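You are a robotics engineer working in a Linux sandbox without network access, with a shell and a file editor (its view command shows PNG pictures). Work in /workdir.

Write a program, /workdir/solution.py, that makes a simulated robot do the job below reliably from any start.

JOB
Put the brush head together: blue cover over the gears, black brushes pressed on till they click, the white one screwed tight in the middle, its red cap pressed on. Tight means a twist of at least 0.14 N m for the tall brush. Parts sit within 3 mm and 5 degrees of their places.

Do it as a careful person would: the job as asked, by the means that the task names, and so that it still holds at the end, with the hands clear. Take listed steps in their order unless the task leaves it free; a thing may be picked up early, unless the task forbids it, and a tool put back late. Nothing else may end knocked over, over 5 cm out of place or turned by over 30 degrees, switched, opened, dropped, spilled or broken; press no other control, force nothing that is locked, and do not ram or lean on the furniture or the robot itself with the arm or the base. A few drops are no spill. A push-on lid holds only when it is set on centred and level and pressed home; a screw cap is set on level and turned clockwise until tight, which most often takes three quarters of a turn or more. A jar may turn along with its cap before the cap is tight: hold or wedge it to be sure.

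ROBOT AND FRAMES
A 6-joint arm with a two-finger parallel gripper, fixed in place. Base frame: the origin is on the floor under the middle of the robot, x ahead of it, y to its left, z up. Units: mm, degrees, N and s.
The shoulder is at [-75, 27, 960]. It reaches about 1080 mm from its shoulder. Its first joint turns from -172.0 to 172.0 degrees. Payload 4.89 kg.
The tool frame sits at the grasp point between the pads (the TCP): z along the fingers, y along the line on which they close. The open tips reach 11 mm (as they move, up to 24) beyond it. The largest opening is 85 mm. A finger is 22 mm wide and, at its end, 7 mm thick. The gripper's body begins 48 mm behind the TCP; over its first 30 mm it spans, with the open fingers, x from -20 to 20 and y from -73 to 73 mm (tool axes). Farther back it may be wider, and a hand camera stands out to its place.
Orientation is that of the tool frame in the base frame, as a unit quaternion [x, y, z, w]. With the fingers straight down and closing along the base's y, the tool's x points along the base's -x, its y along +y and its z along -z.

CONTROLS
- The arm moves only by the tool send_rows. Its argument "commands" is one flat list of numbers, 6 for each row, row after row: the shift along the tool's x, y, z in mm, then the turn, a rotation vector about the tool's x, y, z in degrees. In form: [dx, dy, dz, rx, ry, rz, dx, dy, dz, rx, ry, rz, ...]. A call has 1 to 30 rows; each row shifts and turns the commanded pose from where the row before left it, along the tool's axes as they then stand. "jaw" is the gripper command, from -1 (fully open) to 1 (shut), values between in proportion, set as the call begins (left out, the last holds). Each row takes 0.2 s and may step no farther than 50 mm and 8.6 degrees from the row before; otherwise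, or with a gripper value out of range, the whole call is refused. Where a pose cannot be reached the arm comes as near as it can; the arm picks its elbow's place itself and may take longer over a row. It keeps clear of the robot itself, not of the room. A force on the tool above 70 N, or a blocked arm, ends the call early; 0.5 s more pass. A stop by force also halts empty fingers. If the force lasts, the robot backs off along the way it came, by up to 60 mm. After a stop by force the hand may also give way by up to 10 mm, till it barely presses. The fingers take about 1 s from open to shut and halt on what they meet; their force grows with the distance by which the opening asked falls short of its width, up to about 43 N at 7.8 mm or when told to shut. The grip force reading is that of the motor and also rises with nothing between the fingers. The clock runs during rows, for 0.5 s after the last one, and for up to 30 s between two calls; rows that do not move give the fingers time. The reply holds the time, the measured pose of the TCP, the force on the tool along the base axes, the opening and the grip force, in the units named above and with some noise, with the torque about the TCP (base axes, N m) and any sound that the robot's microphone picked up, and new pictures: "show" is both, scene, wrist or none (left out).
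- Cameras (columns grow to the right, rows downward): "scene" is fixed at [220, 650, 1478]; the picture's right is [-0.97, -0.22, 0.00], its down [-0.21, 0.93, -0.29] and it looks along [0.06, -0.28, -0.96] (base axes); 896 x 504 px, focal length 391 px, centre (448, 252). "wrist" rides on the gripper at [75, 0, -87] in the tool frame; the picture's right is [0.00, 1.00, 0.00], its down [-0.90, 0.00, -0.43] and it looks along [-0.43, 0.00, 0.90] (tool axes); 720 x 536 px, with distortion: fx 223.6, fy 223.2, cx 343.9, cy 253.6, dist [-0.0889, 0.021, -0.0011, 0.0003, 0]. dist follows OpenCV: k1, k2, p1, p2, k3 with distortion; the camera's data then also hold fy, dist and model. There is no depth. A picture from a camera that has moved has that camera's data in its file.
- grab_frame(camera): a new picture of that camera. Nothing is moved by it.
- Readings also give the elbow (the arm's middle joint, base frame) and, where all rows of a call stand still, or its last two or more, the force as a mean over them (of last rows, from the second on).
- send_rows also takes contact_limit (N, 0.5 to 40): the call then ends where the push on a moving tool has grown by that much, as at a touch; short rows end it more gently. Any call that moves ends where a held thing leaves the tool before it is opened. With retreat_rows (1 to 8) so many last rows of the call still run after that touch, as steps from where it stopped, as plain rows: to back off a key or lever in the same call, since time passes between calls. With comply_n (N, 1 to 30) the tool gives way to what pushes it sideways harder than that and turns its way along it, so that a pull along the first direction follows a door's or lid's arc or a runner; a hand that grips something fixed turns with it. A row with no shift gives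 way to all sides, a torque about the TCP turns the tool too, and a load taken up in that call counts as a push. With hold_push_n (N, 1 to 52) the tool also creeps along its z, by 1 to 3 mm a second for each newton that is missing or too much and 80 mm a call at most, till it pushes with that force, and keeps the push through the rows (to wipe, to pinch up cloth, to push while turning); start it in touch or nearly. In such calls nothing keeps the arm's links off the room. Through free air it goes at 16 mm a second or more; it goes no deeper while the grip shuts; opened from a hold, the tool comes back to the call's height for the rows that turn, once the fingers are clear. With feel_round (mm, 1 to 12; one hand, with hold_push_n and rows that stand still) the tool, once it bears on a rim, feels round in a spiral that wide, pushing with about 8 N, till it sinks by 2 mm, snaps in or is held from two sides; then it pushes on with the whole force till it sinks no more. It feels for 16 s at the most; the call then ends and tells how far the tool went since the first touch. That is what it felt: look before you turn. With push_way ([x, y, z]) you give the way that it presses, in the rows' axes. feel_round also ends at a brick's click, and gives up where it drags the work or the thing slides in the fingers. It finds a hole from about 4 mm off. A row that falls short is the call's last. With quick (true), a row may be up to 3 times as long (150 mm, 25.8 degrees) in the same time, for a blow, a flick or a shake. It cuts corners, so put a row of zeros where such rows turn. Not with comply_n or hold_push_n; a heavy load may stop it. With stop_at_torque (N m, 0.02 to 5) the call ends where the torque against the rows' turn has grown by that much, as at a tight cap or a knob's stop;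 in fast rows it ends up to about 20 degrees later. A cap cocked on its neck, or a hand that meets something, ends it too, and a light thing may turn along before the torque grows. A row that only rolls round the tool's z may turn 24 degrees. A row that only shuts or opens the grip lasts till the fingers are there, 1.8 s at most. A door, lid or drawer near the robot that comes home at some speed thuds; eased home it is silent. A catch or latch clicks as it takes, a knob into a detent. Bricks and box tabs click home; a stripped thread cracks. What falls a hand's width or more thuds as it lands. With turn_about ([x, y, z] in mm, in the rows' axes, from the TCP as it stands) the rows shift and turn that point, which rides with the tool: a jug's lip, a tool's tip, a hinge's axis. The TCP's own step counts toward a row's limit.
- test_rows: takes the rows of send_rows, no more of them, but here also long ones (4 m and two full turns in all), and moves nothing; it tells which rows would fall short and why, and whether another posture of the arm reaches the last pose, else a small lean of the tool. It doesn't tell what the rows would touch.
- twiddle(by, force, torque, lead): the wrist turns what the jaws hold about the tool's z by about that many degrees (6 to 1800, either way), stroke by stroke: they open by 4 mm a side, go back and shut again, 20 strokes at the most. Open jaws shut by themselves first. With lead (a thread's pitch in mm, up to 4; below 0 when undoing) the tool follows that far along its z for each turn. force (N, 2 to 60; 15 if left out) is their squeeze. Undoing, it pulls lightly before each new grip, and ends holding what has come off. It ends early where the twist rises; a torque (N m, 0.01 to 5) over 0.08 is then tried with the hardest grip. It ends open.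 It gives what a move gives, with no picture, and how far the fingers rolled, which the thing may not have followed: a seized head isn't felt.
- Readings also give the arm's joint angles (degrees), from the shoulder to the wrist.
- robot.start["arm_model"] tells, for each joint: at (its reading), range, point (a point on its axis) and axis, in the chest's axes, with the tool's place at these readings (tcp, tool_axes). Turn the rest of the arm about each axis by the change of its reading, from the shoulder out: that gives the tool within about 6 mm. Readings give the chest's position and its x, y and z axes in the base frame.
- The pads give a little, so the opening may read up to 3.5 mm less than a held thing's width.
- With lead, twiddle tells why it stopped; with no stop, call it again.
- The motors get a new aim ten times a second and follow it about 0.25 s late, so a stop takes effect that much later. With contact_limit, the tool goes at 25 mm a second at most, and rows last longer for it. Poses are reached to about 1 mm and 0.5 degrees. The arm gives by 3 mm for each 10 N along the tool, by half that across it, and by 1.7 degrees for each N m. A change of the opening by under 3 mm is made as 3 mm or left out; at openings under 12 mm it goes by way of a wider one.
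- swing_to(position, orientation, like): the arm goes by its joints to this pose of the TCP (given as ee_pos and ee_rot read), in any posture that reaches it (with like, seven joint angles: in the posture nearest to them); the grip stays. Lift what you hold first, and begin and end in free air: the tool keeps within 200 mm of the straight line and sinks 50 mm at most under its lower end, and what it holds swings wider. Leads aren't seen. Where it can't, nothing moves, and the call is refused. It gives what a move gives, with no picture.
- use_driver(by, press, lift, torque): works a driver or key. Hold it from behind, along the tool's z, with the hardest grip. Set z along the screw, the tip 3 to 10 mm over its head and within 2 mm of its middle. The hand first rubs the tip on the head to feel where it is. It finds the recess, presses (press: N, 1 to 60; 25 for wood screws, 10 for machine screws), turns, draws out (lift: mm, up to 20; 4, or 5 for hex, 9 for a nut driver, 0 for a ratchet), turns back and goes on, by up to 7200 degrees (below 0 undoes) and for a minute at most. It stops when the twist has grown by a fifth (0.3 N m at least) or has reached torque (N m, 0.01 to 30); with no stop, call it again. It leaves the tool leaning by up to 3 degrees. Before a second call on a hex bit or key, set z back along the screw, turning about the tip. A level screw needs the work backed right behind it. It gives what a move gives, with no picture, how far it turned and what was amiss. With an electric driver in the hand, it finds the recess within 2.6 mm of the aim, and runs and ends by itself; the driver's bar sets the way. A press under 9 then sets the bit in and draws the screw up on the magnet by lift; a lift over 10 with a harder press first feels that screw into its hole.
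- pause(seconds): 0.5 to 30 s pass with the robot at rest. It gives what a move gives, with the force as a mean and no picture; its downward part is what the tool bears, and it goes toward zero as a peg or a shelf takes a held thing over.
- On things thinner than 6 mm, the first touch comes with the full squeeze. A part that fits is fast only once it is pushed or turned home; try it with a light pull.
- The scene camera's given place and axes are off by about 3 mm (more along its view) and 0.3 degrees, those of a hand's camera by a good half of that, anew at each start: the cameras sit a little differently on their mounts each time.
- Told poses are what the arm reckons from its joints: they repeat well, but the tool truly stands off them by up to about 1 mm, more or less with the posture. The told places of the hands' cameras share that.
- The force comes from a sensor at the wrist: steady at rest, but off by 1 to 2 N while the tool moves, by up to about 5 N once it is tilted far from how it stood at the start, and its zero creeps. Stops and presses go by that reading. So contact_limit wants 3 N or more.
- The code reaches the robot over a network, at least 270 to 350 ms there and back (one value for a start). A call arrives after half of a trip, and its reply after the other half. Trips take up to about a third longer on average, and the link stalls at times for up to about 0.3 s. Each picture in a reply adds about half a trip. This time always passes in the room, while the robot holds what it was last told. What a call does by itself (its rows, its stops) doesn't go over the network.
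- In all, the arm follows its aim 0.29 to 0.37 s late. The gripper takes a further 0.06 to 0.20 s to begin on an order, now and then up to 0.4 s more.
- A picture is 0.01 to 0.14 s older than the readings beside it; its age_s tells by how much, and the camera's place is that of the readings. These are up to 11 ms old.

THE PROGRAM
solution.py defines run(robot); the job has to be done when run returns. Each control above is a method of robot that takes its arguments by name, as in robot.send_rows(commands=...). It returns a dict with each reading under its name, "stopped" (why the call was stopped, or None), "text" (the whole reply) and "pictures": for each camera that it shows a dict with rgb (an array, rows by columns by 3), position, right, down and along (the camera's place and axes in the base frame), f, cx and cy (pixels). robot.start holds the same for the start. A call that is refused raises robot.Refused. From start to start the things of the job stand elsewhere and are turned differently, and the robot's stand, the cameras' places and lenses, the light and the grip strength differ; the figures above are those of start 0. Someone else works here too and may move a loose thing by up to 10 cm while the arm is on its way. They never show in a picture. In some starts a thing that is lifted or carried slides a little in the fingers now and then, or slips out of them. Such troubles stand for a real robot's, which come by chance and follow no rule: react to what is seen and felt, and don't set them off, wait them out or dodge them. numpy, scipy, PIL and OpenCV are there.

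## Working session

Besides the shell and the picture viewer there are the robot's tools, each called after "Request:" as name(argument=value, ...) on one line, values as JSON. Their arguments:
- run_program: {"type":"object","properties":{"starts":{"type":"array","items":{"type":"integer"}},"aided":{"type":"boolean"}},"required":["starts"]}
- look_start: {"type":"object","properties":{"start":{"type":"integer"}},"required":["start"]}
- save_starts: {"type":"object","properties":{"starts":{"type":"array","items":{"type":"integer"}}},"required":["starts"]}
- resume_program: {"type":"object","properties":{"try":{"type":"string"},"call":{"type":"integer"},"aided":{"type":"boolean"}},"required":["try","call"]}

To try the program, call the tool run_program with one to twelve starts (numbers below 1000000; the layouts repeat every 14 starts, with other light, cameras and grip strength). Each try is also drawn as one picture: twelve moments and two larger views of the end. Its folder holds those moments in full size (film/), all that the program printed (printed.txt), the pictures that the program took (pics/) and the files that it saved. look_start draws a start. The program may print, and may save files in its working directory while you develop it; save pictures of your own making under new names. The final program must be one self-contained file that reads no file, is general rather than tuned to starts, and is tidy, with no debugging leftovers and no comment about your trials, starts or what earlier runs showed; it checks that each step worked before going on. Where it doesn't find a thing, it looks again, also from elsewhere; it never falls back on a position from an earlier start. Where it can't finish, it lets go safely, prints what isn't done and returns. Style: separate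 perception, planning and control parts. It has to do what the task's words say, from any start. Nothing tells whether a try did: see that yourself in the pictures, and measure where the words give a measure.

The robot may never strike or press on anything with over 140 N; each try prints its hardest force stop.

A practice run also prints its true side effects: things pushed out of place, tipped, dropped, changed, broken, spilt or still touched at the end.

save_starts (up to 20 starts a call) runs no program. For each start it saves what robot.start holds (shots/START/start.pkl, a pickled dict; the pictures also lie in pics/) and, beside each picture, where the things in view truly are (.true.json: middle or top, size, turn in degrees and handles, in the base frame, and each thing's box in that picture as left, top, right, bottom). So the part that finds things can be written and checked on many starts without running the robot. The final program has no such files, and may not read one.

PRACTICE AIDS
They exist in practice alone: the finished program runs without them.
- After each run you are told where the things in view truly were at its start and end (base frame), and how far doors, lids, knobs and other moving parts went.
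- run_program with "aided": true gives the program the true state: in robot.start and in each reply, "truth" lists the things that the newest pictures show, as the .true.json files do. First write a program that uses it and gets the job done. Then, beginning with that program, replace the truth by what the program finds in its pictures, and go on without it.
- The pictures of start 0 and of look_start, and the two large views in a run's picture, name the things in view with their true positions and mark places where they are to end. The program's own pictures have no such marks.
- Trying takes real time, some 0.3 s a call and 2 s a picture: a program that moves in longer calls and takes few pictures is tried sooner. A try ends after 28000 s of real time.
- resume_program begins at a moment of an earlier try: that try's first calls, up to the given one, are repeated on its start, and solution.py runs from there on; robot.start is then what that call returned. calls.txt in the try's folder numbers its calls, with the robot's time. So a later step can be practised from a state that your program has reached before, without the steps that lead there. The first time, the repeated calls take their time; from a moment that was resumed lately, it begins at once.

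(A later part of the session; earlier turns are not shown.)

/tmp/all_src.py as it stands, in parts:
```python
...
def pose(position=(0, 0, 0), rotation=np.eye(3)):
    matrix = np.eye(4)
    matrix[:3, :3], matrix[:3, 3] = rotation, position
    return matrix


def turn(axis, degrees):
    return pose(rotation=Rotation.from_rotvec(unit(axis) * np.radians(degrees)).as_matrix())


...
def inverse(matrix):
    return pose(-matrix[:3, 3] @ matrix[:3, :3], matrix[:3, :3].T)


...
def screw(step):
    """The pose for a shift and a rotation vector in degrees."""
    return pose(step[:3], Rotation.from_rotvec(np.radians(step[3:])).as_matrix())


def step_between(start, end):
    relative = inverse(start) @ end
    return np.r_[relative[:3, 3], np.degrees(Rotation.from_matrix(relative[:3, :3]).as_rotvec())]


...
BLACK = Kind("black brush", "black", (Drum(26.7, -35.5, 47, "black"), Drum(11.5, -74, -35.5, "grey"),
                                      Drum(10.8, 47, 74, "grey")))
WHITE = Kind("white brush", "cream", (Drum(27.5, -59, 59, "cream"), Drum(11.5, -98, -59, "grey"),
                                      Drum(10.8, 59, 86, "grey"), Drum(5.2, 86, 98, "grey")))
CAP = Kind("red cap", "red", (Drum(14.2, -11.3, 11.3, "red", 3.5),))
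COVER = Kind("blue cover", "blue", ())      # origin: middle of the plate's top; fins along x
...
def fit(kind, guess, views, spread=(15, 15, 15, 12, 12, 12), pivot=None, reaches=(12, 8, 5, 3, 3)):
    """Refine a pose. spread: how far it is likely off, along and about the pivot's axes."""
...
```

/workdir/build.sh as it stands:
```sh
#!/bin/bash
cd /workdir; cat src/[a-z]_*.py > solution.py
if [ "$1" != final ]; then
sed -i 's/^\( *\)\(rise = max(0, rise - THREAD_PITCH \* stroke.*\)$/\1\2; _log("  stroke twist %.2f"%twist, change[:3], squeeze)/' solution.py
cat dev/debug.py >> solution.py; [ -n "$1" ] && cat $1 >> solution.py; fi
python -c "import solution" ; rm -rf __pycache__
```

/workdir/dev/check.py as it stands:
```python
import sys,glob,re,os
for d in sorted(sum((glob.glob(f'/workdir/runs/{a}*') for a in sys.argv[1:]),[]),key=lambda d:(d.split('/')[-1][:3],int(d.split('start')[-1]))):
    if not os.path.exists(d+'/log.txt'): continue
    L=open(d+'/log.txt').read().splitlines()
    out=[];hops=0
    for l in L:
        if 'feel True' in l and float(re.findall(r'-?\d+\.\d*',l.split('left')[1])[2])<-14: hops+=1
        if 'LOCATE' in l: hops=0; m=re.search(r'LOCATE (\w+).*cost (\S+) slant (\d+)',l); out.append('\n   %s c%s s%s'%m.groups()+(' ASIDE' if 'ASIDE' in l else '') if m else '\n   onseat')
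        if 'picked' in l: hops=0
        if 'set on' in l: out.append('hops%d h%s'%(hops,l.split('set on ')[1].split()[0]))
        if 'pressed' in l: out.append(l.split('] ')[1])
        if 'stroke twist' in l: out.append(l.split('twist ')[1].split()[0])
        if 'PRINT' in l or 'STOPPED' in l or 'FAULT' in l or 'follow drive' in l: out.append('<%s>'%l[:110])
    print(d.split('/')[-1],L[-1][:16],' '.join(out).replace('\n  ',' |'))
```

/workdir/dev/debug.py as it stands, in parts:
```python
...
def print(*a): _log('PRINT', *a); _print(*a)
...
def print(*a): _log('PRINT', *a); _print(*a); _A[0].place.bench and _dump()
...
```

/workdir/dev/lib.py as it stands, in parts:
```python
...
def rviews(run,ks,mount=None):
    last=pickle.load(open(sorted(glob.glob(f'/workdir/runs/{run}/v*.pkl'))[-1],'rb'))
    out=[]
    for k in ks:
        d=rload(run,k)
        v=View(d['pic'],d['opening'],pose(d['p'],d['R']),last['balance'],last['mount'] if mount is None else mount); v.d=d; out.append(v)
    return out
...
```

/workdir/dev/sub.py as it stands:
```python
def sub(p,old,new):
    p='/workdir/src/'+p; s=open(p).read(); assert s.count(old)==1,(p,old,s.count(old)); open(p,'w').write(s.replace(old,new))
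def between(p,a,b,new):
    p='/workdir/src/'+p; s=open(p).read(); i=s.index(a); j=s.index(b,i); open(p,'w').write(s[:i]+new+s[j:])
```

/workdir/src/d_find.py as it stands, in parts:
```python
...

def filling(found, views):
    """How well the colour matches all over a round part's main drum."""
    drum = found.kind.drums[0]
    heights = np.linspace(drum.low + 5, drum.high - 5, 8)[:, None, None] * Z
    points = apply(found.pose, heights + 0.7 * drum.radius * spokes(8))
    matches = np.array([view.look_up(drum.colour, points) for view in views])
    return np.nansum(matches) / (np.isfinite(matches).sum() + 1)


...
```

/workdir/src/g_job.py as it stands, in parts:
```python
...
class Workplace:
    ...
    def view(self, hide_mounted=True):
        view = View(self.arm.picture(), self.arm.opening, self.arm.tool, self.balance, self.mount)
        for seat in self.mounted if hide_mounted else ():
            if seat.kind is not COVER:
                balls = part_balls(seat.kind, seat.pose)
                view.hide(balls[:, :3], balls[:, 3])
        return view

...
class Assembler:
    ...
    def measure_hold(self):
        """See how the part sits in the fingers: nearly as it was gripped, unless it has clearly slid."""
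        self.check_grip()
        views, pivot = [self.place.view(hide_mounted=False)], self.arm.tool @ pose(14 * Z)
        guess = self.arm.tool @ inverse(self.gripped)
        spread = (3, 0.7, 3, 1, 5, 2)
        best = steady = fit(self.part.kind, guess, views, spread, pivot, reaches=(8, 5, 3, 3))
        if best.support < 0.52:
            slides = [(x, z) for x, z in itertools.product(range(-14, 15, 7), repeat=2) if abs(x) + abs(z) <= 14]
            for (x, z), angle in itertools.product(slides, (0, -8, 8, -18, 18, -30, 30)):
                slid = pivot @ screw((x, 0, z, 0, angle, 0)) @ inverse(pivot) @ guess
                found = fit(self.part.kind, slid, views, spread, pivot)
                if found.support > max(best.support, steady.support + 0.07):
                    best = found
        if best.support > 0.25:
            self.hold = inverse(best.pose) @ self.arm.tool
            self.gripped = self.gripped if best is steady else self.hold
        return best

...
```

View /tmp/a.png

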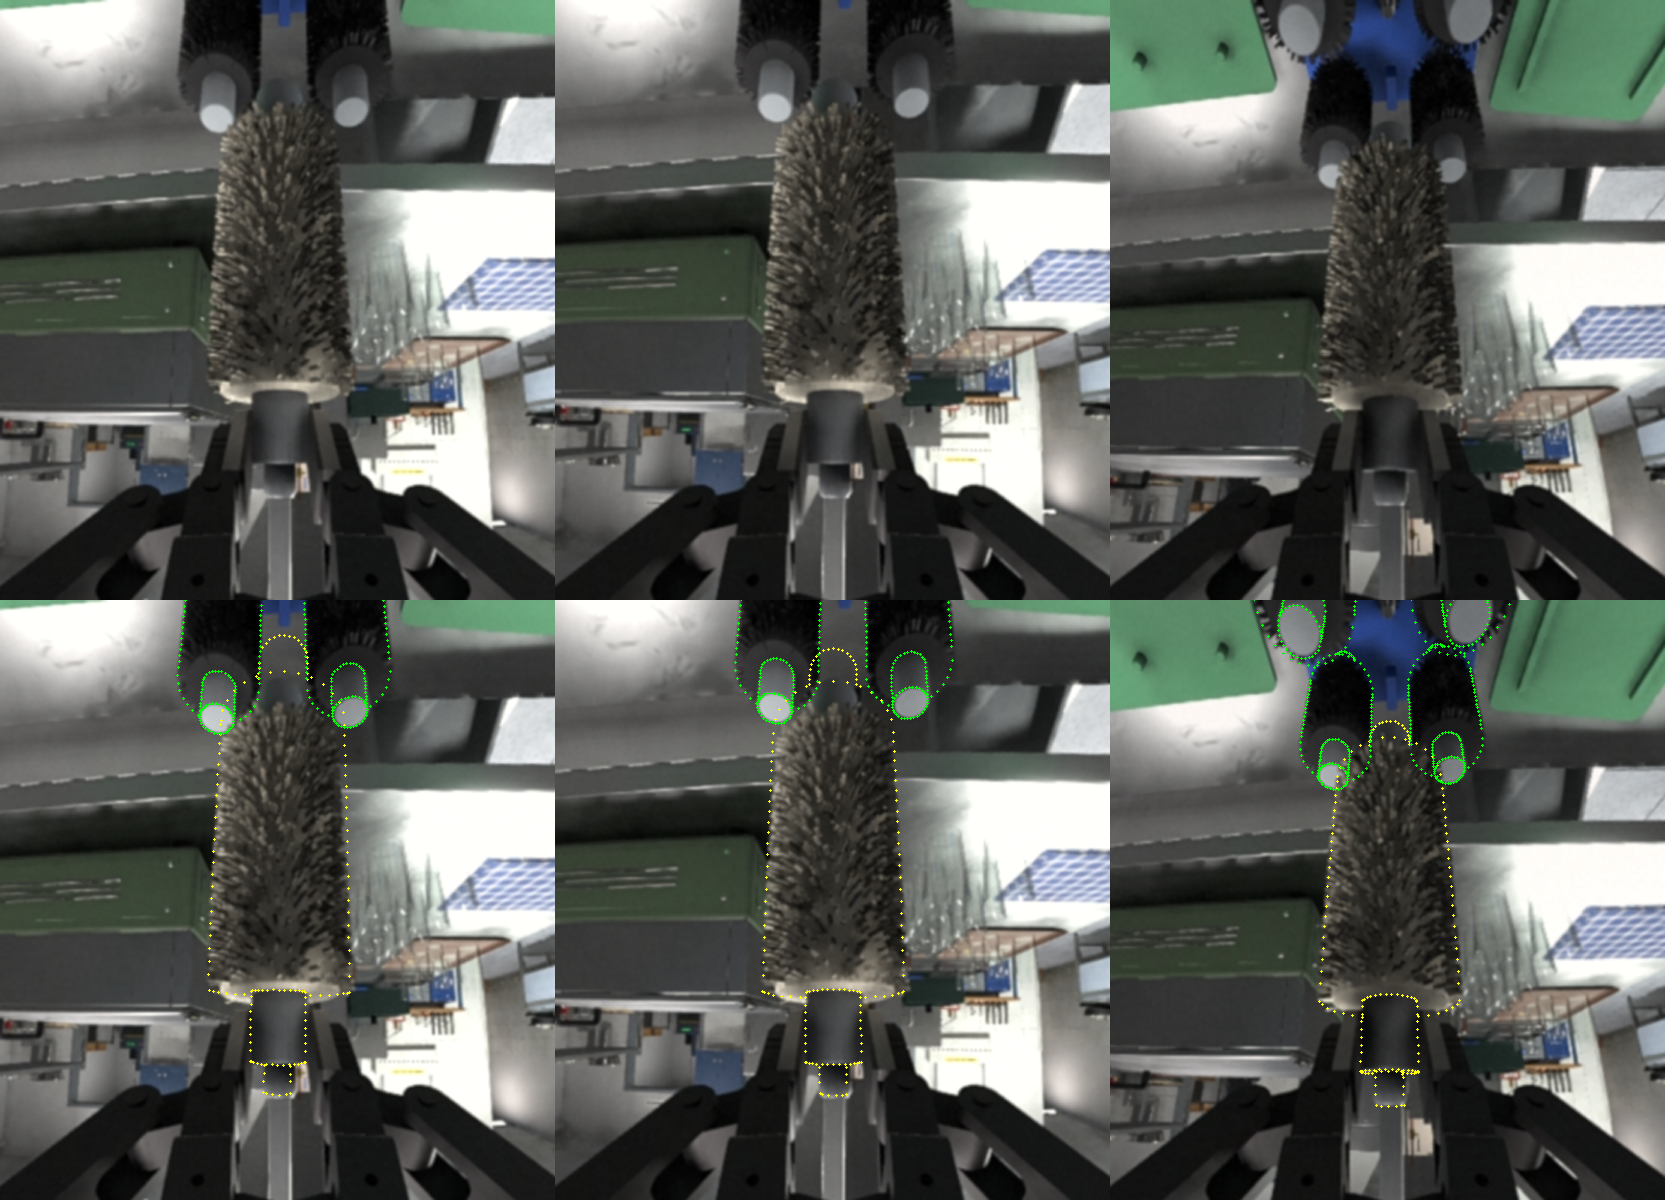

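```bash
cd /workdir && cat > /tmp/e7.py <<'E'
exec(open('/workdir/dev/lib.py').read())
import re,time
rows=[]
for run in [r.split('/')[-1] for r in sorted(glob.glob('/workdir/runs/024*'))+sorted(glob.glob('/workdir/runs/022*'))][int(sys.argv[1])::2]:
    L=open(f'/workdir/runs/{run}/log.txt').read().splitlines(); kind=None; first=False; out=[]
    for i,l in enumerate(L):
        m=re.search(r'LOCATE (\w+)',l)
        if m: kind={'blue':COVER,'black':BLACK,'white':WHITE,'red':CAP}[m.group(1)]
        if 'picked' in l: first=True
        if ' hold s' in l and first:
            first=False; k=int(re.search(r' p(\d+)\]',l).group(1)); v=rviews(run,[k])[0]; d=v.d
            guess=v.tool@inverse(d['hold']); pivot=v.tool@pose(14*Z); spread=(3,.7,3,1,5,2)
            st=fit(kind,guess,[v],spread,pivot,reaches=(8,5,3,3))
            R=[fit(kind,pivot@turn(Y,a)@inverse(pivot)@guess,[v],spread,pivot,reaches=(8,5,3,3)) for a in (-5,5,-10,10,-16,16,-24,24)]
            b=max(R,key=lambda f:f.support); ang=step_between(pivot,b.pose@inverse(st.pose)@pivot)[4]
            out.append('%s%.2f'%(kind.name[0] if kind is not COVER else 'c',st.support)+('>%.2f(%+.0f)'%(b.support,ang) if b.support>st.support+0.01 and abs(ang)>1.5 else ''))
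    print(run[-3:],' '.join(out))
E
python /tmp/e7.py 0 > /tmp/s1.txt & python /tmp/e7.py 1 > /tmp/s2.txt; wait; cat /tmp/s1.txt /tmp/s2.txt; python dev/check.py 024 | sed 's/<[^>]*>//g; s/pressed True/P/g' | cut -c1-420
```

```text
100 c0.72 b0.64 b0.65 b0.60 b0.54 w0.59>0.62(-5)
102 c0.68 b0.66 b0.63 b0.60 b0.65 w0.63 r0.63
104 
106 c0.62 b0.53 b0.66 b0.59 b0.49>0.51(+2) w0.68 r0.66>0.68(-5)
108 c0.67 b0.53 b0.68 b0.65 b0.59 w0.53>0.66(-6) w0.65 r0.65>0.66(-2)
110 c0.66 b0.54 b0.64 b0.62 b0.69 w0.59 r0.64
t42 c0.60 c0.53 b0.63 b0.67 b0.63 b0.50 w0.55 r0.57>0.60(-7) r0.66
t49 c0.65 c0.67 b0.63 b0.51 b0.57 b0.55 w0.62
101 c0.73 b0.46 b0.58 b0.52 b0.52 w0.53 r0.62>0.63(-2)
103 c0.73 b0.63 b0.54 b0.68 b0.56 w0.58 r0.69
105 c0.76 b0.66 b0.60
107 c0.51 b0.57 b0.62 b0.67 b0.55 w0.62 r0.63>0.65(-4)
109 c0.58>0.64(+3) b0.59 b0.64 b0.59 b0.56 w0.64 r0.56>0.58(-6)
111 c0.74 b0.62 b0.64 b0.68 b0.56 w0.63 r0.65>0.68(-5)
t45 c0.68 c0.40 b0.51 b0.58 b0.54 b0.51 w0.57 r0.60>0.61(-5)
024_start100 [1550 #590 p105]  | blue c2.7 s12 hops0 h0.3  | black c0.7 s55 hops0 h-0.1 P  | black c1.9 s55 hops0 h0.3 P  | black c2.3 s55 hops0 h1.0 P  | black c2.3 s90 ASIDE  | black c1.6 s55 hops0 h-0.2 P  | white c4.0 s78 hops0 h3.5 0.05 0.04 0.04 0.04 0.02 0.04 0.02 0.03 0.15 0.21 0.20 0.22 0.21 0.23 0.19 0.34 0.33  | red c5.5 s30     | red c5.2 s135 ASIDE  | red c4.2 s90 ASIDE  | red c4.5 s90 ASIDE  | red c4.7 
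024_start101 [1026 #430 p72]   | blue c3.5 s24 hops0 h0.9  | black c1.1 s55 hops0 h0.7 P  | black c1.5 s45 hops0 h0.6 P  | black c2.2 s55     | black c1.1 s55     | black c1.1 s55 hops0 h-0.3 P  | black c1.7 s90 ASIDE  | black c0.8 s55 hops0 h-0.4 P  | white c1.2 s55 hops0 h4.5 0.03 0.04 0.02 0.03 0.04 -0.03 0.04 0.02 0.21 0.18 0.25 0.22 0.24 0.27  | red c5.7 s30 hops1 h1.3 P 
024_start102 [ 901 #363 p49]   | blue c2.8 s12 hops0 h-0.3  | black c1.1 s55 hops0 h1.3 P  | black c1.3 s45 hops0 h1.0 P  | black c1.8 s55 hops0 h1.5 P  | black c4.9 s65 hops0 h0.0 P  | white c1.2 s55 hops0 h5.8 0.03 0.03 0.03 0.02 0.02 0.02 0.03 0.02 0.10 0.11 0.23 0.21 0.22 0.25 0.27  | red c5.8 s30  hops1 h3.6 P 
024_start103 [ 860 #351 p49]   | blue c2.5 s0 hops0 h-0.1  | black c0.9 s55 hops0 h0.7 P  | black c1.0 s55 hops0 h1.5 P  | black c2.9 s55 hops0 h0.9 P  | black c1.7 s55 hops0 h-0.3 P  | white c4.4 s65 hops2 h4.3 0.03 0.04 0.02 0.01 0.01 0.03 0.03 0.05 0.16 0.24 0.24  | red c5.0 s30 hops0 h1.8 P 
024_start104 [   7 #4 p-1] PR  
024_start105 [ 516 #239 p65]   | blue c2.2 s0 hops0 h-0.1  | black c5.0 s55 hops0 h0.5 P  | black c6.2 s55 hops0 h0.4 P  | black c1.0 s55                          
024_start106 [ 868 #356 p52]   | blue c4.0 s24 hops0 h-1.1  | black c0.9 s55 hops0 h1.5 P  | black c1.3 s55 hops0 h0.5 P  | black c1.6 s55 hops0 h-0.1 P  | black c2.8 s78 hops0 h-0.3 P  | white c3.9 s78 hops0 h3.5 0.02 0.03 0.02 0.02 0.03 0.03 0.02 0.02 0.12 0.23 0.27 0.24  | red c5.6 s30  hops1 h3.4 P 
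024_start107 [ 927 #390 p62]   | blue c4.5 s24 hops0 h-0.1  | black c1.2 s55 hops0 h0.1 P  | black c1.2 s45 hops0 h0.7 P  | black c3.3 s55    | black c1.7 s55 hops0 h-0.4 P  | black c5.0 s78 hops1 h1.2 P  | white c0.7 s55 hops0 h4.2 0.03 0.02 0.03 0.03 0.02 0.04 0.03 0.04 0.21 0.22 0.20 0.26 0.21 0.32 0.33  | red c4.9 s15  hops1 h2.6 P 
024_start108 [1271 #528 p100]  | blue c3.4 s12 hops0 h-0.0  | black c2.7 s55 hops0 h-0.6 P  | black c3.9 s65     | black c4.0 s65 hops0 h1.1 P  | black c1.3 s90 ASIDE  | black c1.2 s55     | black c0.9 s55 hops0 h0.9 P  | black c1.3 s90 ASIDE  | black c0.9 s55 hops3 h1.2 P  | white c2.3 s90 ASIDE     | white c2.9 s90 ASIDE  | white c1.4 s55    | white c2.1 s45 hops0 h4.0 0.04 0.02 0.03 0.03 0.02 0.02 0.03 0.03 0.24 0
024_start109 [1062 #447 p69]   | blue c3.2 s46 ASIDE  | blue c2.6 s12 hops1 h-0.7  | black c1.2 s55 hops0 h0.8 P  | black c2.5 s55 hops0 h-0.1 P  | black c1.3 s90 ASIDE  | black c1.4 s55     | black c1.3 s55 hops0 h0.5 P  | black c7.3 s78 hops0 h1.3 P  | white c1.6 s55 hops0 h4.1 -0.02 -0.02 0.01 0.04 0.01 -0.00 -0.00 -0.00 0.12 0.18 0.19 0.19 0.25 0.21 0.23 0.27 0.27  | red c5.4 s30  hops1 h0.7 P 
024_start110 [ 952 #404 p68]   | blue c3.8 s24 hops0 h-0.6  | black c1.0 s55 hops0 h1.3 P  | black c1.2 s55 hops0 h0.3 P  | black c1.4 s55 hops0 h0.9 P  | black c3.0 s55     | black c1.4 s55 hops0 h0.1 P  | white c1.1 s55     | white c1.0 s55 hops0 h4.6 0.03 0.02 0.03 0.03 0.03 0.02 0.05 0.02 0.16 0.25 0.24  | red c5.6 s30  hops1 h1.4 P 
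024_start111 [ 987 #427 p62]   | blue c2.9 s12 hops0 h0.2  | black c0.9 s55 hops0 h1.1 P  | black c4.3 s90 hops0 h1.3 P  | black c1.2 s90 ASIDE  | black c0.8 s55    | black c0.8 s55 hops0 h0.9 P  | black c1.3 s90 ASIDE  | black c1.4 s55 hops0 h-0.6 P  | white c0.7 s55 hops0 h4.8 -0.02 0.04 0.02 -0.00 0.02 0.03 -0.03 0.03 0.03 0.02 0.03 0.20 0.25 0.20 0.25 0.28  | red c5.4 s30 hops0 h2.3 P 
```

```bash
cd /workdir && cat > /tmp/e1.py <<'E'
exec(open('/workdir/dev/sub.py').read())
between('g_job.py','        views, pivot = [self.place.view(hide_mounted=False)]','        if best.support > 0.25:','''        best, slid = fit_held(self.part.kind, self.gripped, self.place.view(hide_mounted=False))
''')
sub('g_job.py','''            self.gripped = self.gripped if best is steady else self.hold
''','''            self.gripped = self.hold if slid else self.gripped
''')
sub('g_job.py','"""See how the part sits in the fingers: nearly as it was gripped, unless it has clearly slid."""','"""See how the part sits in the fingers."""')
sub('d_find.py','''def filling(found, views):''','''def fit_held(kind, hold, view):
    """A part in the fingers: nearly as it was gripped, unless it has clearly slid. Returns (fit, slid)."""
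    pads = view.tool @ pose(14 * Z)

    def attempt(x, z, pitch):
        guess = pads @ screw((x, 0, z, 0, pitch, 0)) @ inverse(pads) @ view.tool @ inverse(hold)
        return fit(kind, guess, [view], (3, 0.7, 3, 1, 5, 2), pads, reaches=(12, 8, 5, 3, 3)[not (x or z):])

    steady = attempt(0, 0, 0)
    rivals = [attempt(0, 0, pitch) for pitch in (-5, 5, -10, 10, -16, 16, -24, 24)]
    if max(found.support for found in [steady, *rivals]) < 0.52:
        rivals += [attempt(x, z, pitch) for x, z in itertools.product(range(-14, 15, 7), repeat=2)
                   for pitch in (0, -8, 8, -18, 18, -30, 30) if 0 < abs(x) + abs(z) <= 14]
    best = max(rivals, key=lambda found: found.support)
    return (best, True) if best.support > steady.support + 0.06 else (steady, False)


def filling(found, views):''')
sub('d_find.py','''        return fit(kind, guess, [view], (3, 0.7, 3, 1, 5, 2), pads, reaches=(12, 8, 5, 3, 3)[not (x or z):])
''','''        return fit(kind, guess, [view], (3, 0.7, 3, 1, 5, 2), pads, reaches=(8, 5, 3, 3))
''')
sub('d_find.py','steady.support + 0.06','steady.support + 0.055')
E
python /tmp/e1.py; ./build.sh; sed -n '/def measure_hold/,/return best/p' src/g_job.py
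```

```text
    def measure_hold(self):
        """See how the part sits in the fingers."""
        self.check_grip()
        best, slid = fit_held(self.part.kind, self.gripped, self.place.view(hide_mounted=False))
        if best.support > 0.25:
            self.hold = inverse(best.pose) @ self.arm.tool
            self.gripped = self.hold if slid else self.gripped
        return best
```

Request:
run_program(starts=[100,104,105,112,113])

```text
start 100: the program ran to its end; ended at 949 s after 427 calls; force stops 0; side effects: none; picture: runs/028_start100/film.png
truly, at the start (base frame, mm): brush drive middle [480.0, 660.0, 786.0], turned -90.0 degrees; gear cover middle [412.0, 919.0, 778.0], turned -90.0 degrees; short brush middle [542.0, 509.0, 785.0], turned -139.0 degrees; short brush middle [486.0, 341.0, 784.0], turned -16.0 degrees; short brush middle [340.0, 567.0, 777.0], turned 90.0 degrees; short brush middle [631.0, 344.0, 777.0], turned 42.0 degrees; tall brush middle [332.0, 488.0, 782.0], turned 108.0 degrees; bumper cap middle [445.0, 487.0, 770.0], turned -37.0 degrees; brush head brush board middle [470.0, 415.0, 762.0], turned -90.0 degrees
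truly, at the end (base frame, mm): brush drive middle [480.0, 660.0, 786.0], turned -90.0 degrees; gear cover middle [480.0, 659.0, 795.0], turned -90.0 degrees; short brush middle [523.0, 703.0, 864.0], turned -161.0 degrees; short brush middle [523.0, 617.0, 864.0], turned -111.0 degrees; short brush middle [437.0, 617.0, 864.0], turned -101.0 degrees; short brush middle [437.0, 703.0, 864.0], turned 58.0 degrees; tall brush middle [480.0, 660.0, 888.0], turned 70.0 degrees; bumper cap middle [480.0, 660.0, 986.0], turned -3.0 degrees; brush head brush board middle [470.0, 415.0, 762.0], turned -90.0 degrees
truly, parts that move: cutlery burnisher power switch turns from 0 (shut) to 90 (open) degrees: 90 at the start, 90 to 90 on the way, 90 at the end; cutlery burnisher lid turns from 0 (shut) to 83 (open) degrees: -0 at the start, -0 to -0 on the way, -0 at the end
The brush head is assembled.

start 104: the program ran to its end; ended at 1006 s after 461 calls; force stops 0; side effects: none; picture: runs/028_start104/film.png
truly, at the start (base frame, mm): brush drive middle [520.0, 672.0, 786.0], turned 8.0 degrees; gear cover middle [431.0, 943.0, 779.0], turned -134.0 degrees; short brush middle [374.0, 417.0, 785.0], turned -34.0 degrees; short brush middle [596.0, 462.0, 777.0], turned -71.0 degrees; short brush middle [386.0, 591.0, 776.0], turned 70.0 degrees; short brush middle [555.0, 241.0, 777.0], turned 22.0 degrees; tall brush middle [477.0, 453.0, 856.0], turned 158.0 degrees; bumper cap middle [334.0, 666.0, 762.0], turned 19.0 degrees
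truly, at the end (base frame, mm): brush drive middle [520.0, 672.0, 786.0], turned 7.0 degrees; gear cover middle [519.0, 671.0, 795.0], turned -83.0 degrees; short brush middle [557.0, 720.0, 864.0], turned -158.0 degrees; short brush middle [471.0, 709.0, 864.0], turned -157.0 degrees; short brush middle [483.0, 623.0, 864.0], turned 40.0 degrees; short brush middle [568.0, 634.0, 864.0], turned -52.0 degrees; tall brush middle [520.0, 672.0, 888.0], turned -163.0 degrees; bumper cap middle [520.0, 672.0, 986.0], turned -2.0 degrees
truly, parts that move: cutlery burnisher power switch turns from 0 (shut) to 90 (open) degrees: 90 at the start, 90 to 90 on the way, 90 at the end; cutlery burnisher lid turns from 0 (shut) to 83 (open) degrees: -0 at the start, -0 to -0 on the way, -0 at the end; table spoon drawer slides from 0 (shut) to 361 (open) mm: 0 at the start, 0 to 0 on the way, 0 at the end
The brush head is assembled.

start 105: the program ran to its end; ended at 1021 s after 470 calls; force stops 0; side effects: none; picture: runs/028_start105/film.png
truly, at the start (base frame, mm): brush drive middle [498.0, 607.0, 786.0], turned -80.0 degrees; gear cover middle [425.0, 867.0, 778.0], turned -4.0 degrees; short brush middle [477.0, 361.0, 784.0], turned -150.0 degrees; short brush middle [390.0, 210.0, 780.0], turned 26.0 degrees; short brush middle [611.0, 287.0, 777.0], turned 166.0 degrees; short brush middle [315.0, 285.0, 777.0], turned -152.0 degrees; tall brush middle [603.0, 446.0, 782.0], turned 66.0 degrees; bumper cap middle [558.0, 199.0, 762.0], turned -108.0 degrees; cutlery burnisher power switch middle [830.0, 9.0, 935.0], turned to 90.0 degrees (shut 0.0, open 90.0); cutlery burnisher lid middle [980.0, 242.0, 1107.0], turned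 to -0.0 degrees (shut 0.0, open 83.0)
truly, at the end (base frame, mm): brush drive middle [498.0, 606.0, 786.0], turned -80.0 degrees; gear cover middle [497.0, 606.0, 795.0], turned 10.0 degrees; short brush middle [533.0, 656.0, 864.0], turned -157.0 degrees; short brush middle [548.0, 572.0, 864.0], turned 9.0 degrees; short brush middle [464.0, 557.0, 864.0], turned -160.0 degrees; short brush middle [449.0, 641.0, 864.0], turned -75.0 degrees; tall brush middle [498.0, 606.0, 888.0], turned -10.0 degrees; bumper cap middle [498.0, 606.0, 986.0], turned -8.0 degrees; cutlery burnisher power switch middle [830.0, 9.0, 935.0], turned to 90.0 degrees (shut 0.0, open 90.0); cutlery burnisher lid middle [980.0, 242.0, 1107.0], turned to -0.0 degrees (shut 0.0, open 83.0)
truly, parts that move: cutlery burnisher power switch turns from 0 (shut) to 90 (open) degrees: 90 at the start, 90 to 90 on the way, 90 at the end; cutlery burnisher lid turns from 0 (shut) to 83 (open) degrees: -0 at the start, -0 to -0 on the way, -0 at the end
red cap: it slipped out of the fingers
The brush head is assembled.

start 112: the program ran to its end; ended at 911 s after 406 calls; force stops 0; side effects: none; picture: runs/028_start112/film.png
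truly, at the start (base frame, mm): brush drive middle [372.0, 692.0, 786.0], turned -179.0 degrees; gear cover middle [450.0, 956.0, 775.0], turned 77.0 degrees; short brush middle [583.0, 684.0, 777.0], turned -1.0 degrees; short brush middle [381.0, 441.0, 785.0], turned -152.0 degrees; short brush middle [331.0, 528.0, 777.0], turned -125.0 degrees; short brush middle [606.0, 353.0, 777.0], turned -106.0 degrees; tall brush middle [337.0, 356.0, 782.0], turned 129.0 degrees; bumper cap middle [495.0, 600.0, 767.0], turned -113.0 degrees; brush head brush board middle [470.0, 465.0, 762.0], turned -90.0 degrees
truly, at the end (base frame, mm): brush drive middle [372.0, 692.0, 786.0], turned -179.0 degrees; gear cover middle [371.0, 691.0, 795.0], turned 2.0 degrees; short brush middle [330.0, 648.0, 864.0], turned -142.0 degrees; short brush middle [328.0, 734.0, 864.0], turned -75.0 degrees; short brush middle [416.0, 650.0, 864.0], turned -107.0 degrees; short brush middle [414.0, 736.0, 864.0], turned -164.0 degrees; tall brush middle [372.0, 692.0, 888.0], turned -82.0 degrees; bumper cap middle [372.0, 692.0, 986.0], turned -95.0 degrees; brush head brush board middle [470.0, 465.0, 762.0], turned -90.0 degrees
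truly, parts that move: cutlery burnisher power switch turns from 0 (shut) to 90 (open) degrees: 90 at the start, 90 to 90 on the way, 90 at the end; cutlery burnisher lid turns from 0 (shut) to 83 (open) degrees: -0 at the start, -0 to -0 on the way, -0 at the end
The brush head is assembled.

start 113: the program ran to its end; ended at 978 s after 443 calls; force stops 0; side effects: none; picture: runs/028_start113/film.png
truly, at the start (base frame, mm): brush drive middle [553.0, 632.0, 786.0], turned -90.0 degrees; gear cover middle [525.0, 917.0, 778.0], turned 96.0 degrees; short brush middle [633.0, 522.0, 777.0], turned 111.0 degrees; short brush middle [517.0, 307.0, 786.0], turned -66.0 degrees; short brush middle [678.0, 391.0, 780.0], turned 65.0 degrees; short brush middle [610.0, 216.0, 784.0], turned -155.0 degrees; tall brush middle [394.0, 448.0, 778.0], turned -90.0 degrees; bumper cap middle [609.0, 303.0, 770.0], turned -76.0 degrees; brush head brush board middle [544.0, 346.0, 762.0], turned -91.0 degrees
truly, at the end (base frame, mm): brush drive middle [553.0, 632.0, 786.0], turned -90.0 degrees; gear cover middle [552.0, 633.0, 795.0], turned 90.0 degrees; short brush middle [510.0, 589.0, 864.0], turned 64.0 degrees; short brush middle [510.0, 675.0, 864.0], turned -152.0 degrees; short brush middle [596.0, 675.0, 864.0], turned -37.0 degrees; short brush middle [596.0, 589.0, 864.0], turned -175.0 degrees; tall brush middle [553.0, 632.0, 888.0], turned -163.0 degrees; bumper cap middle [553.0, 632.0, 986.0], turned -24.0 degrees; brush head brush board middle [544.0, 346.0, 762.0], turned -91.0 degrees
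truly, parts that move: cutlery burnisher lid turns from 0 (shut) to 83 (open) degrees: -0 at the start, -0 to -0 on the way, -0 at the end; table spoon drawer slides from 0 (shut) to 361 (open) mm: 0 at the start, 0 to 0 on the way, 0 at the end
white brush: it is not where it was
The brush head is assembled.
```

```bash
cd /workdir; python dev/check.py 028 | sed 's/<[^>]*STOPPED[^>]*>//g; s/pressed True/P/g' | cut -c1-620; grep -c CANNOT runs/028*/log.txt; grep -n "LOCATE red" -A16 runs/028_start105/log.txt | cut -c1-170 | head -40
```

```text
028_start100 [ 949 #427 p56]   | blue c2.7 s12 hops0 h0.0  | black c0.8 s55 hops0 h0.4 P  | black c1.8 s55 hops0 h1.1 P  | black c2.3 s55 hops0 h-0.2 P  | black c2.2 s90 ASIDE  | black c0.8 s55 hops0 h0.8 P  | white c4.8 s78 hops0 h3.3 0.04 0.04 0.03 0.04 0.01 0.04 0.03 0.02 0.20 0.16 0.23 0.23 0.30  | red c5.6 s30  hops1 h2.6 P <[ 949 #427 p56] PRINT The brush head is assembled.>
028_start104 [1006 #461 p62]   | blue c3.7 s24 hops0 h-0.4  | black c2.0 s55 hops0 h0.3 P  | black c2.0 s65 hops0 h0.7 P  | black c6.3 s78 hops1 h2.1 P  | black c1.4 s90 ASIDE  | black c1.3 s55 hops0 h1.2 P  | white c1.5 s45 hops1 h4.6 0.03 0.05 0.06 0.02 0.01 0.05 0.02 0.04 0.14 0.24 0.25  | red c5.8 s30 hops0 h1.8 P <[1006 #461 p62] PRINT The brush head is assembled.>
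028_start105 [1021 #470 p67]   | blue c2.2 s0 hops0 h-0.4  | black c4.8 s55 hops0 h0.3 P  | black c6.1 s55 hops0 h0.7 P  | black c1.0 s55 hops0 h0.6 P  | black c1.2 s90 ASIDE  | black c1.0 s55 hops0 h0.9 P  | white c1.9 s55 hops0 h4.7 0.04 0.04 0.03 0.04 0.03 0.02 0.02 0.03 0.13 0.28 0.27  | red c5.7 s30  <[ 813 #375 p50] PRINT red cap: it slipped out of the fingers> <[ 843 #396 p56] follow drive [497.5 606.5 782. ] 10.2>  | red c4.4 s135 ASIDE  | red c6.5 s45 hops0 h1.6 P <[1021 #470 p67] PRINT The brush head is assembled.>
028_start112 [ 911 #406 p51]   | blue c4.2 s24 hops0 h-1.0  | black c1.0 s55 hops0 h1.0 P  | black c3.2 s55 hops0 h0.0 P  | black c2.8 s55 hops0 h0.0 P  | black c1.4 s90 ASIDE  | black c1.1 s55 hops0 h0.2 P  | white c3.7 s65 hops0 h3.5 0.04 0.04 0.04 0.03 0.04 0.04 0.03 0.04 0.15 0.29 0.32  | red c4.0 s15  hops1 h3.6 P <[ 911 #406 p51] PRINT The brush head is assembled.>
028_start113 [ 978 #443 p57]   | blue c5.8 s36 hops0 h-1.1  | black c1.1 s55 hops0 h0.2 P  | black c1.7 s55 hops0 h0.6 P  | black c1.6 s55 hops0 h-0.4 P  | black c4.6 s55 hops0 h-0.3 P  | white c1.0 s55 <[ 570 #268 p42] PRINT white brush: it is not where it was> <[ 586 #278 p45] follow drive [553.6 631.7 782. ] 0.4>  | white c1.1 s55 hops0 h3.8 0.02 -0.01 0.02 0.00 0.02 0.04 0.04 0.01 0.19 0.11 0.16 0.14 0.21 0.16 0.27 0.28  | red c6.1 s30  hops1 h2.9 P <[ 978 #443 p57] PRINT The brush head is assembled.>
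runs/028_start100/log.txt:0
runs/028_start104/log.txt:0
runs/028_start105/log.txt:0
runs/028_start112/log.txt:0
runs/028_start113/log.txt:0
138:[ 784 #364 p49] LOCATE red c [557.2 198.7 761.3] ax[  0   1 100] s0.81 cost 5.7 slant 30 lean 29 open 52 
139-[ 802 #370 p50]   feel False left [-1.2 -0.  -1.1] F [ 1.3 -1.1  0.6]
140-[ 807 #372 p50]   feel False left [ 0.2  0.5 -0.2] F [ 1.  -0.7 -0.5]
141-[ 809 #373 p50] picked 27.9
142-[ 813 #375 p50] heard: thud
143-[ 813 #375 p50] STOPPED stopped in row 15: the held thing left the tool; the commanded pose is now the measured one
144-[ 813 #375 p50] PRINT red cap: it slipped out of the fingers
145-[ 817 #377 p50]   feel False left [ 0.5  0.4 -0.2] F [ 1.4 -0.8  0. ]
146-[ 830 #387 p53] note 3 1 red c [597.4 517.  764.8] ax[ -6 -16 -98] s0.76
147-[ 843 #396 p56] follow drive [497.5 606.5 782. ] 10.2
148-[ 869 #405 p59] note 3 1 red c [597.6 516.8 763.2] ax[  -2   -6 -100] s0.68
149:[ 869 #405 p59] LOCATE red c [597.6 516.8 763.2] ax[  -2   -6 -100] s0.68 cost 4.4 slant 135 lean 42 open 37 ASIDE [585.  188.  764.2]
150-[ 904 #411 p60]   feel False left [-0.8 -0.3 -0.8] F [ 1.1 -1.2  0.2]
151-[ 909 #413 p60]   feel False left [0.  0.4 0.1] F [ 1.1 -1.5 -0.5]
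152-[ 911 #414 p60] picked 27.6
153-[ 919 #417 p60]   feel True left [  0.4   0.9 -14.6] F [-2.4  2.1  2.1]
154-[ 937 #428 p63] note 3 1 red c [585.5 187.9 764.5] ax[  7 -99  -9] s0.71
155:[ 937 #428 p63] LOCATE red c [585.5 187.9 764.5] ax[  7 -99  -9] s0.71 cost 6.5 slant 45 lean 50 open 52 
156-[ 950 #434 p64]   feel False left [0.5 0.5 1.1] F [ 0.8 -2.   0.2]
157-[ 957 #436 p64]   feel False left [-0.8  0.2  0.7] F [ 0.5 -1.9 -0.5]
158-[ 958 #437 p64] picked 27.6
159-[ 966 #441 p65]   hold s0.61 n24 [ 0.2  0.6 -0.3 -6.7  0.8  0.4] at [ 498.3  606.1 1026.4]
160-[ 968 #443 p66]   hold s0.50 n24 [ 0.4  0.8 -0.5 -5.3  0.3  0.3] at [ 497.   606.9 1025.9]
161-[ 972 #445 p66]   feel False left [ 0.1 -0.2  1.4] F [-0.7 -2.2  0. ]
162-[ 974 #447 p67]   hold s0.63 n26 [ 0.7  2.6  0.1 -5.   0.5  0.4] at [ 496.   605.9 1009.5]
163-[ 980 #449 p67]   feel True left [-0.1  0.6 -9.5] F [-0.9 -2.2  1.1]
164-[ 981 #450 p67]   unloaded [-0.   0.   0.6]
165-[ 981 #450 p67] set on 1.6 q [ 46.5  24.6  99.6 163.7  97.8   8.9]
166-[ 993 #456 p67]   feel True left [ 0.  -0.5 -9.8] F [-0.1 -2.1  0.7]
167-[ 995 #457 p67]     nudge z1025.4 [-0.2 -2.3  5.3]
168-[ 997 #458 p67]     nudge z1025.3 [-0.2 -2.3  8.9]
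169-[ 998 #459 p67]     nudge z1025.2 [-0.2 -2.2 12.3]
170-[1000 #460 p67] heard: snap
171-[1000 #460 p67]     nudge z1024.1 [-0.7 -2.2 15.6]
```

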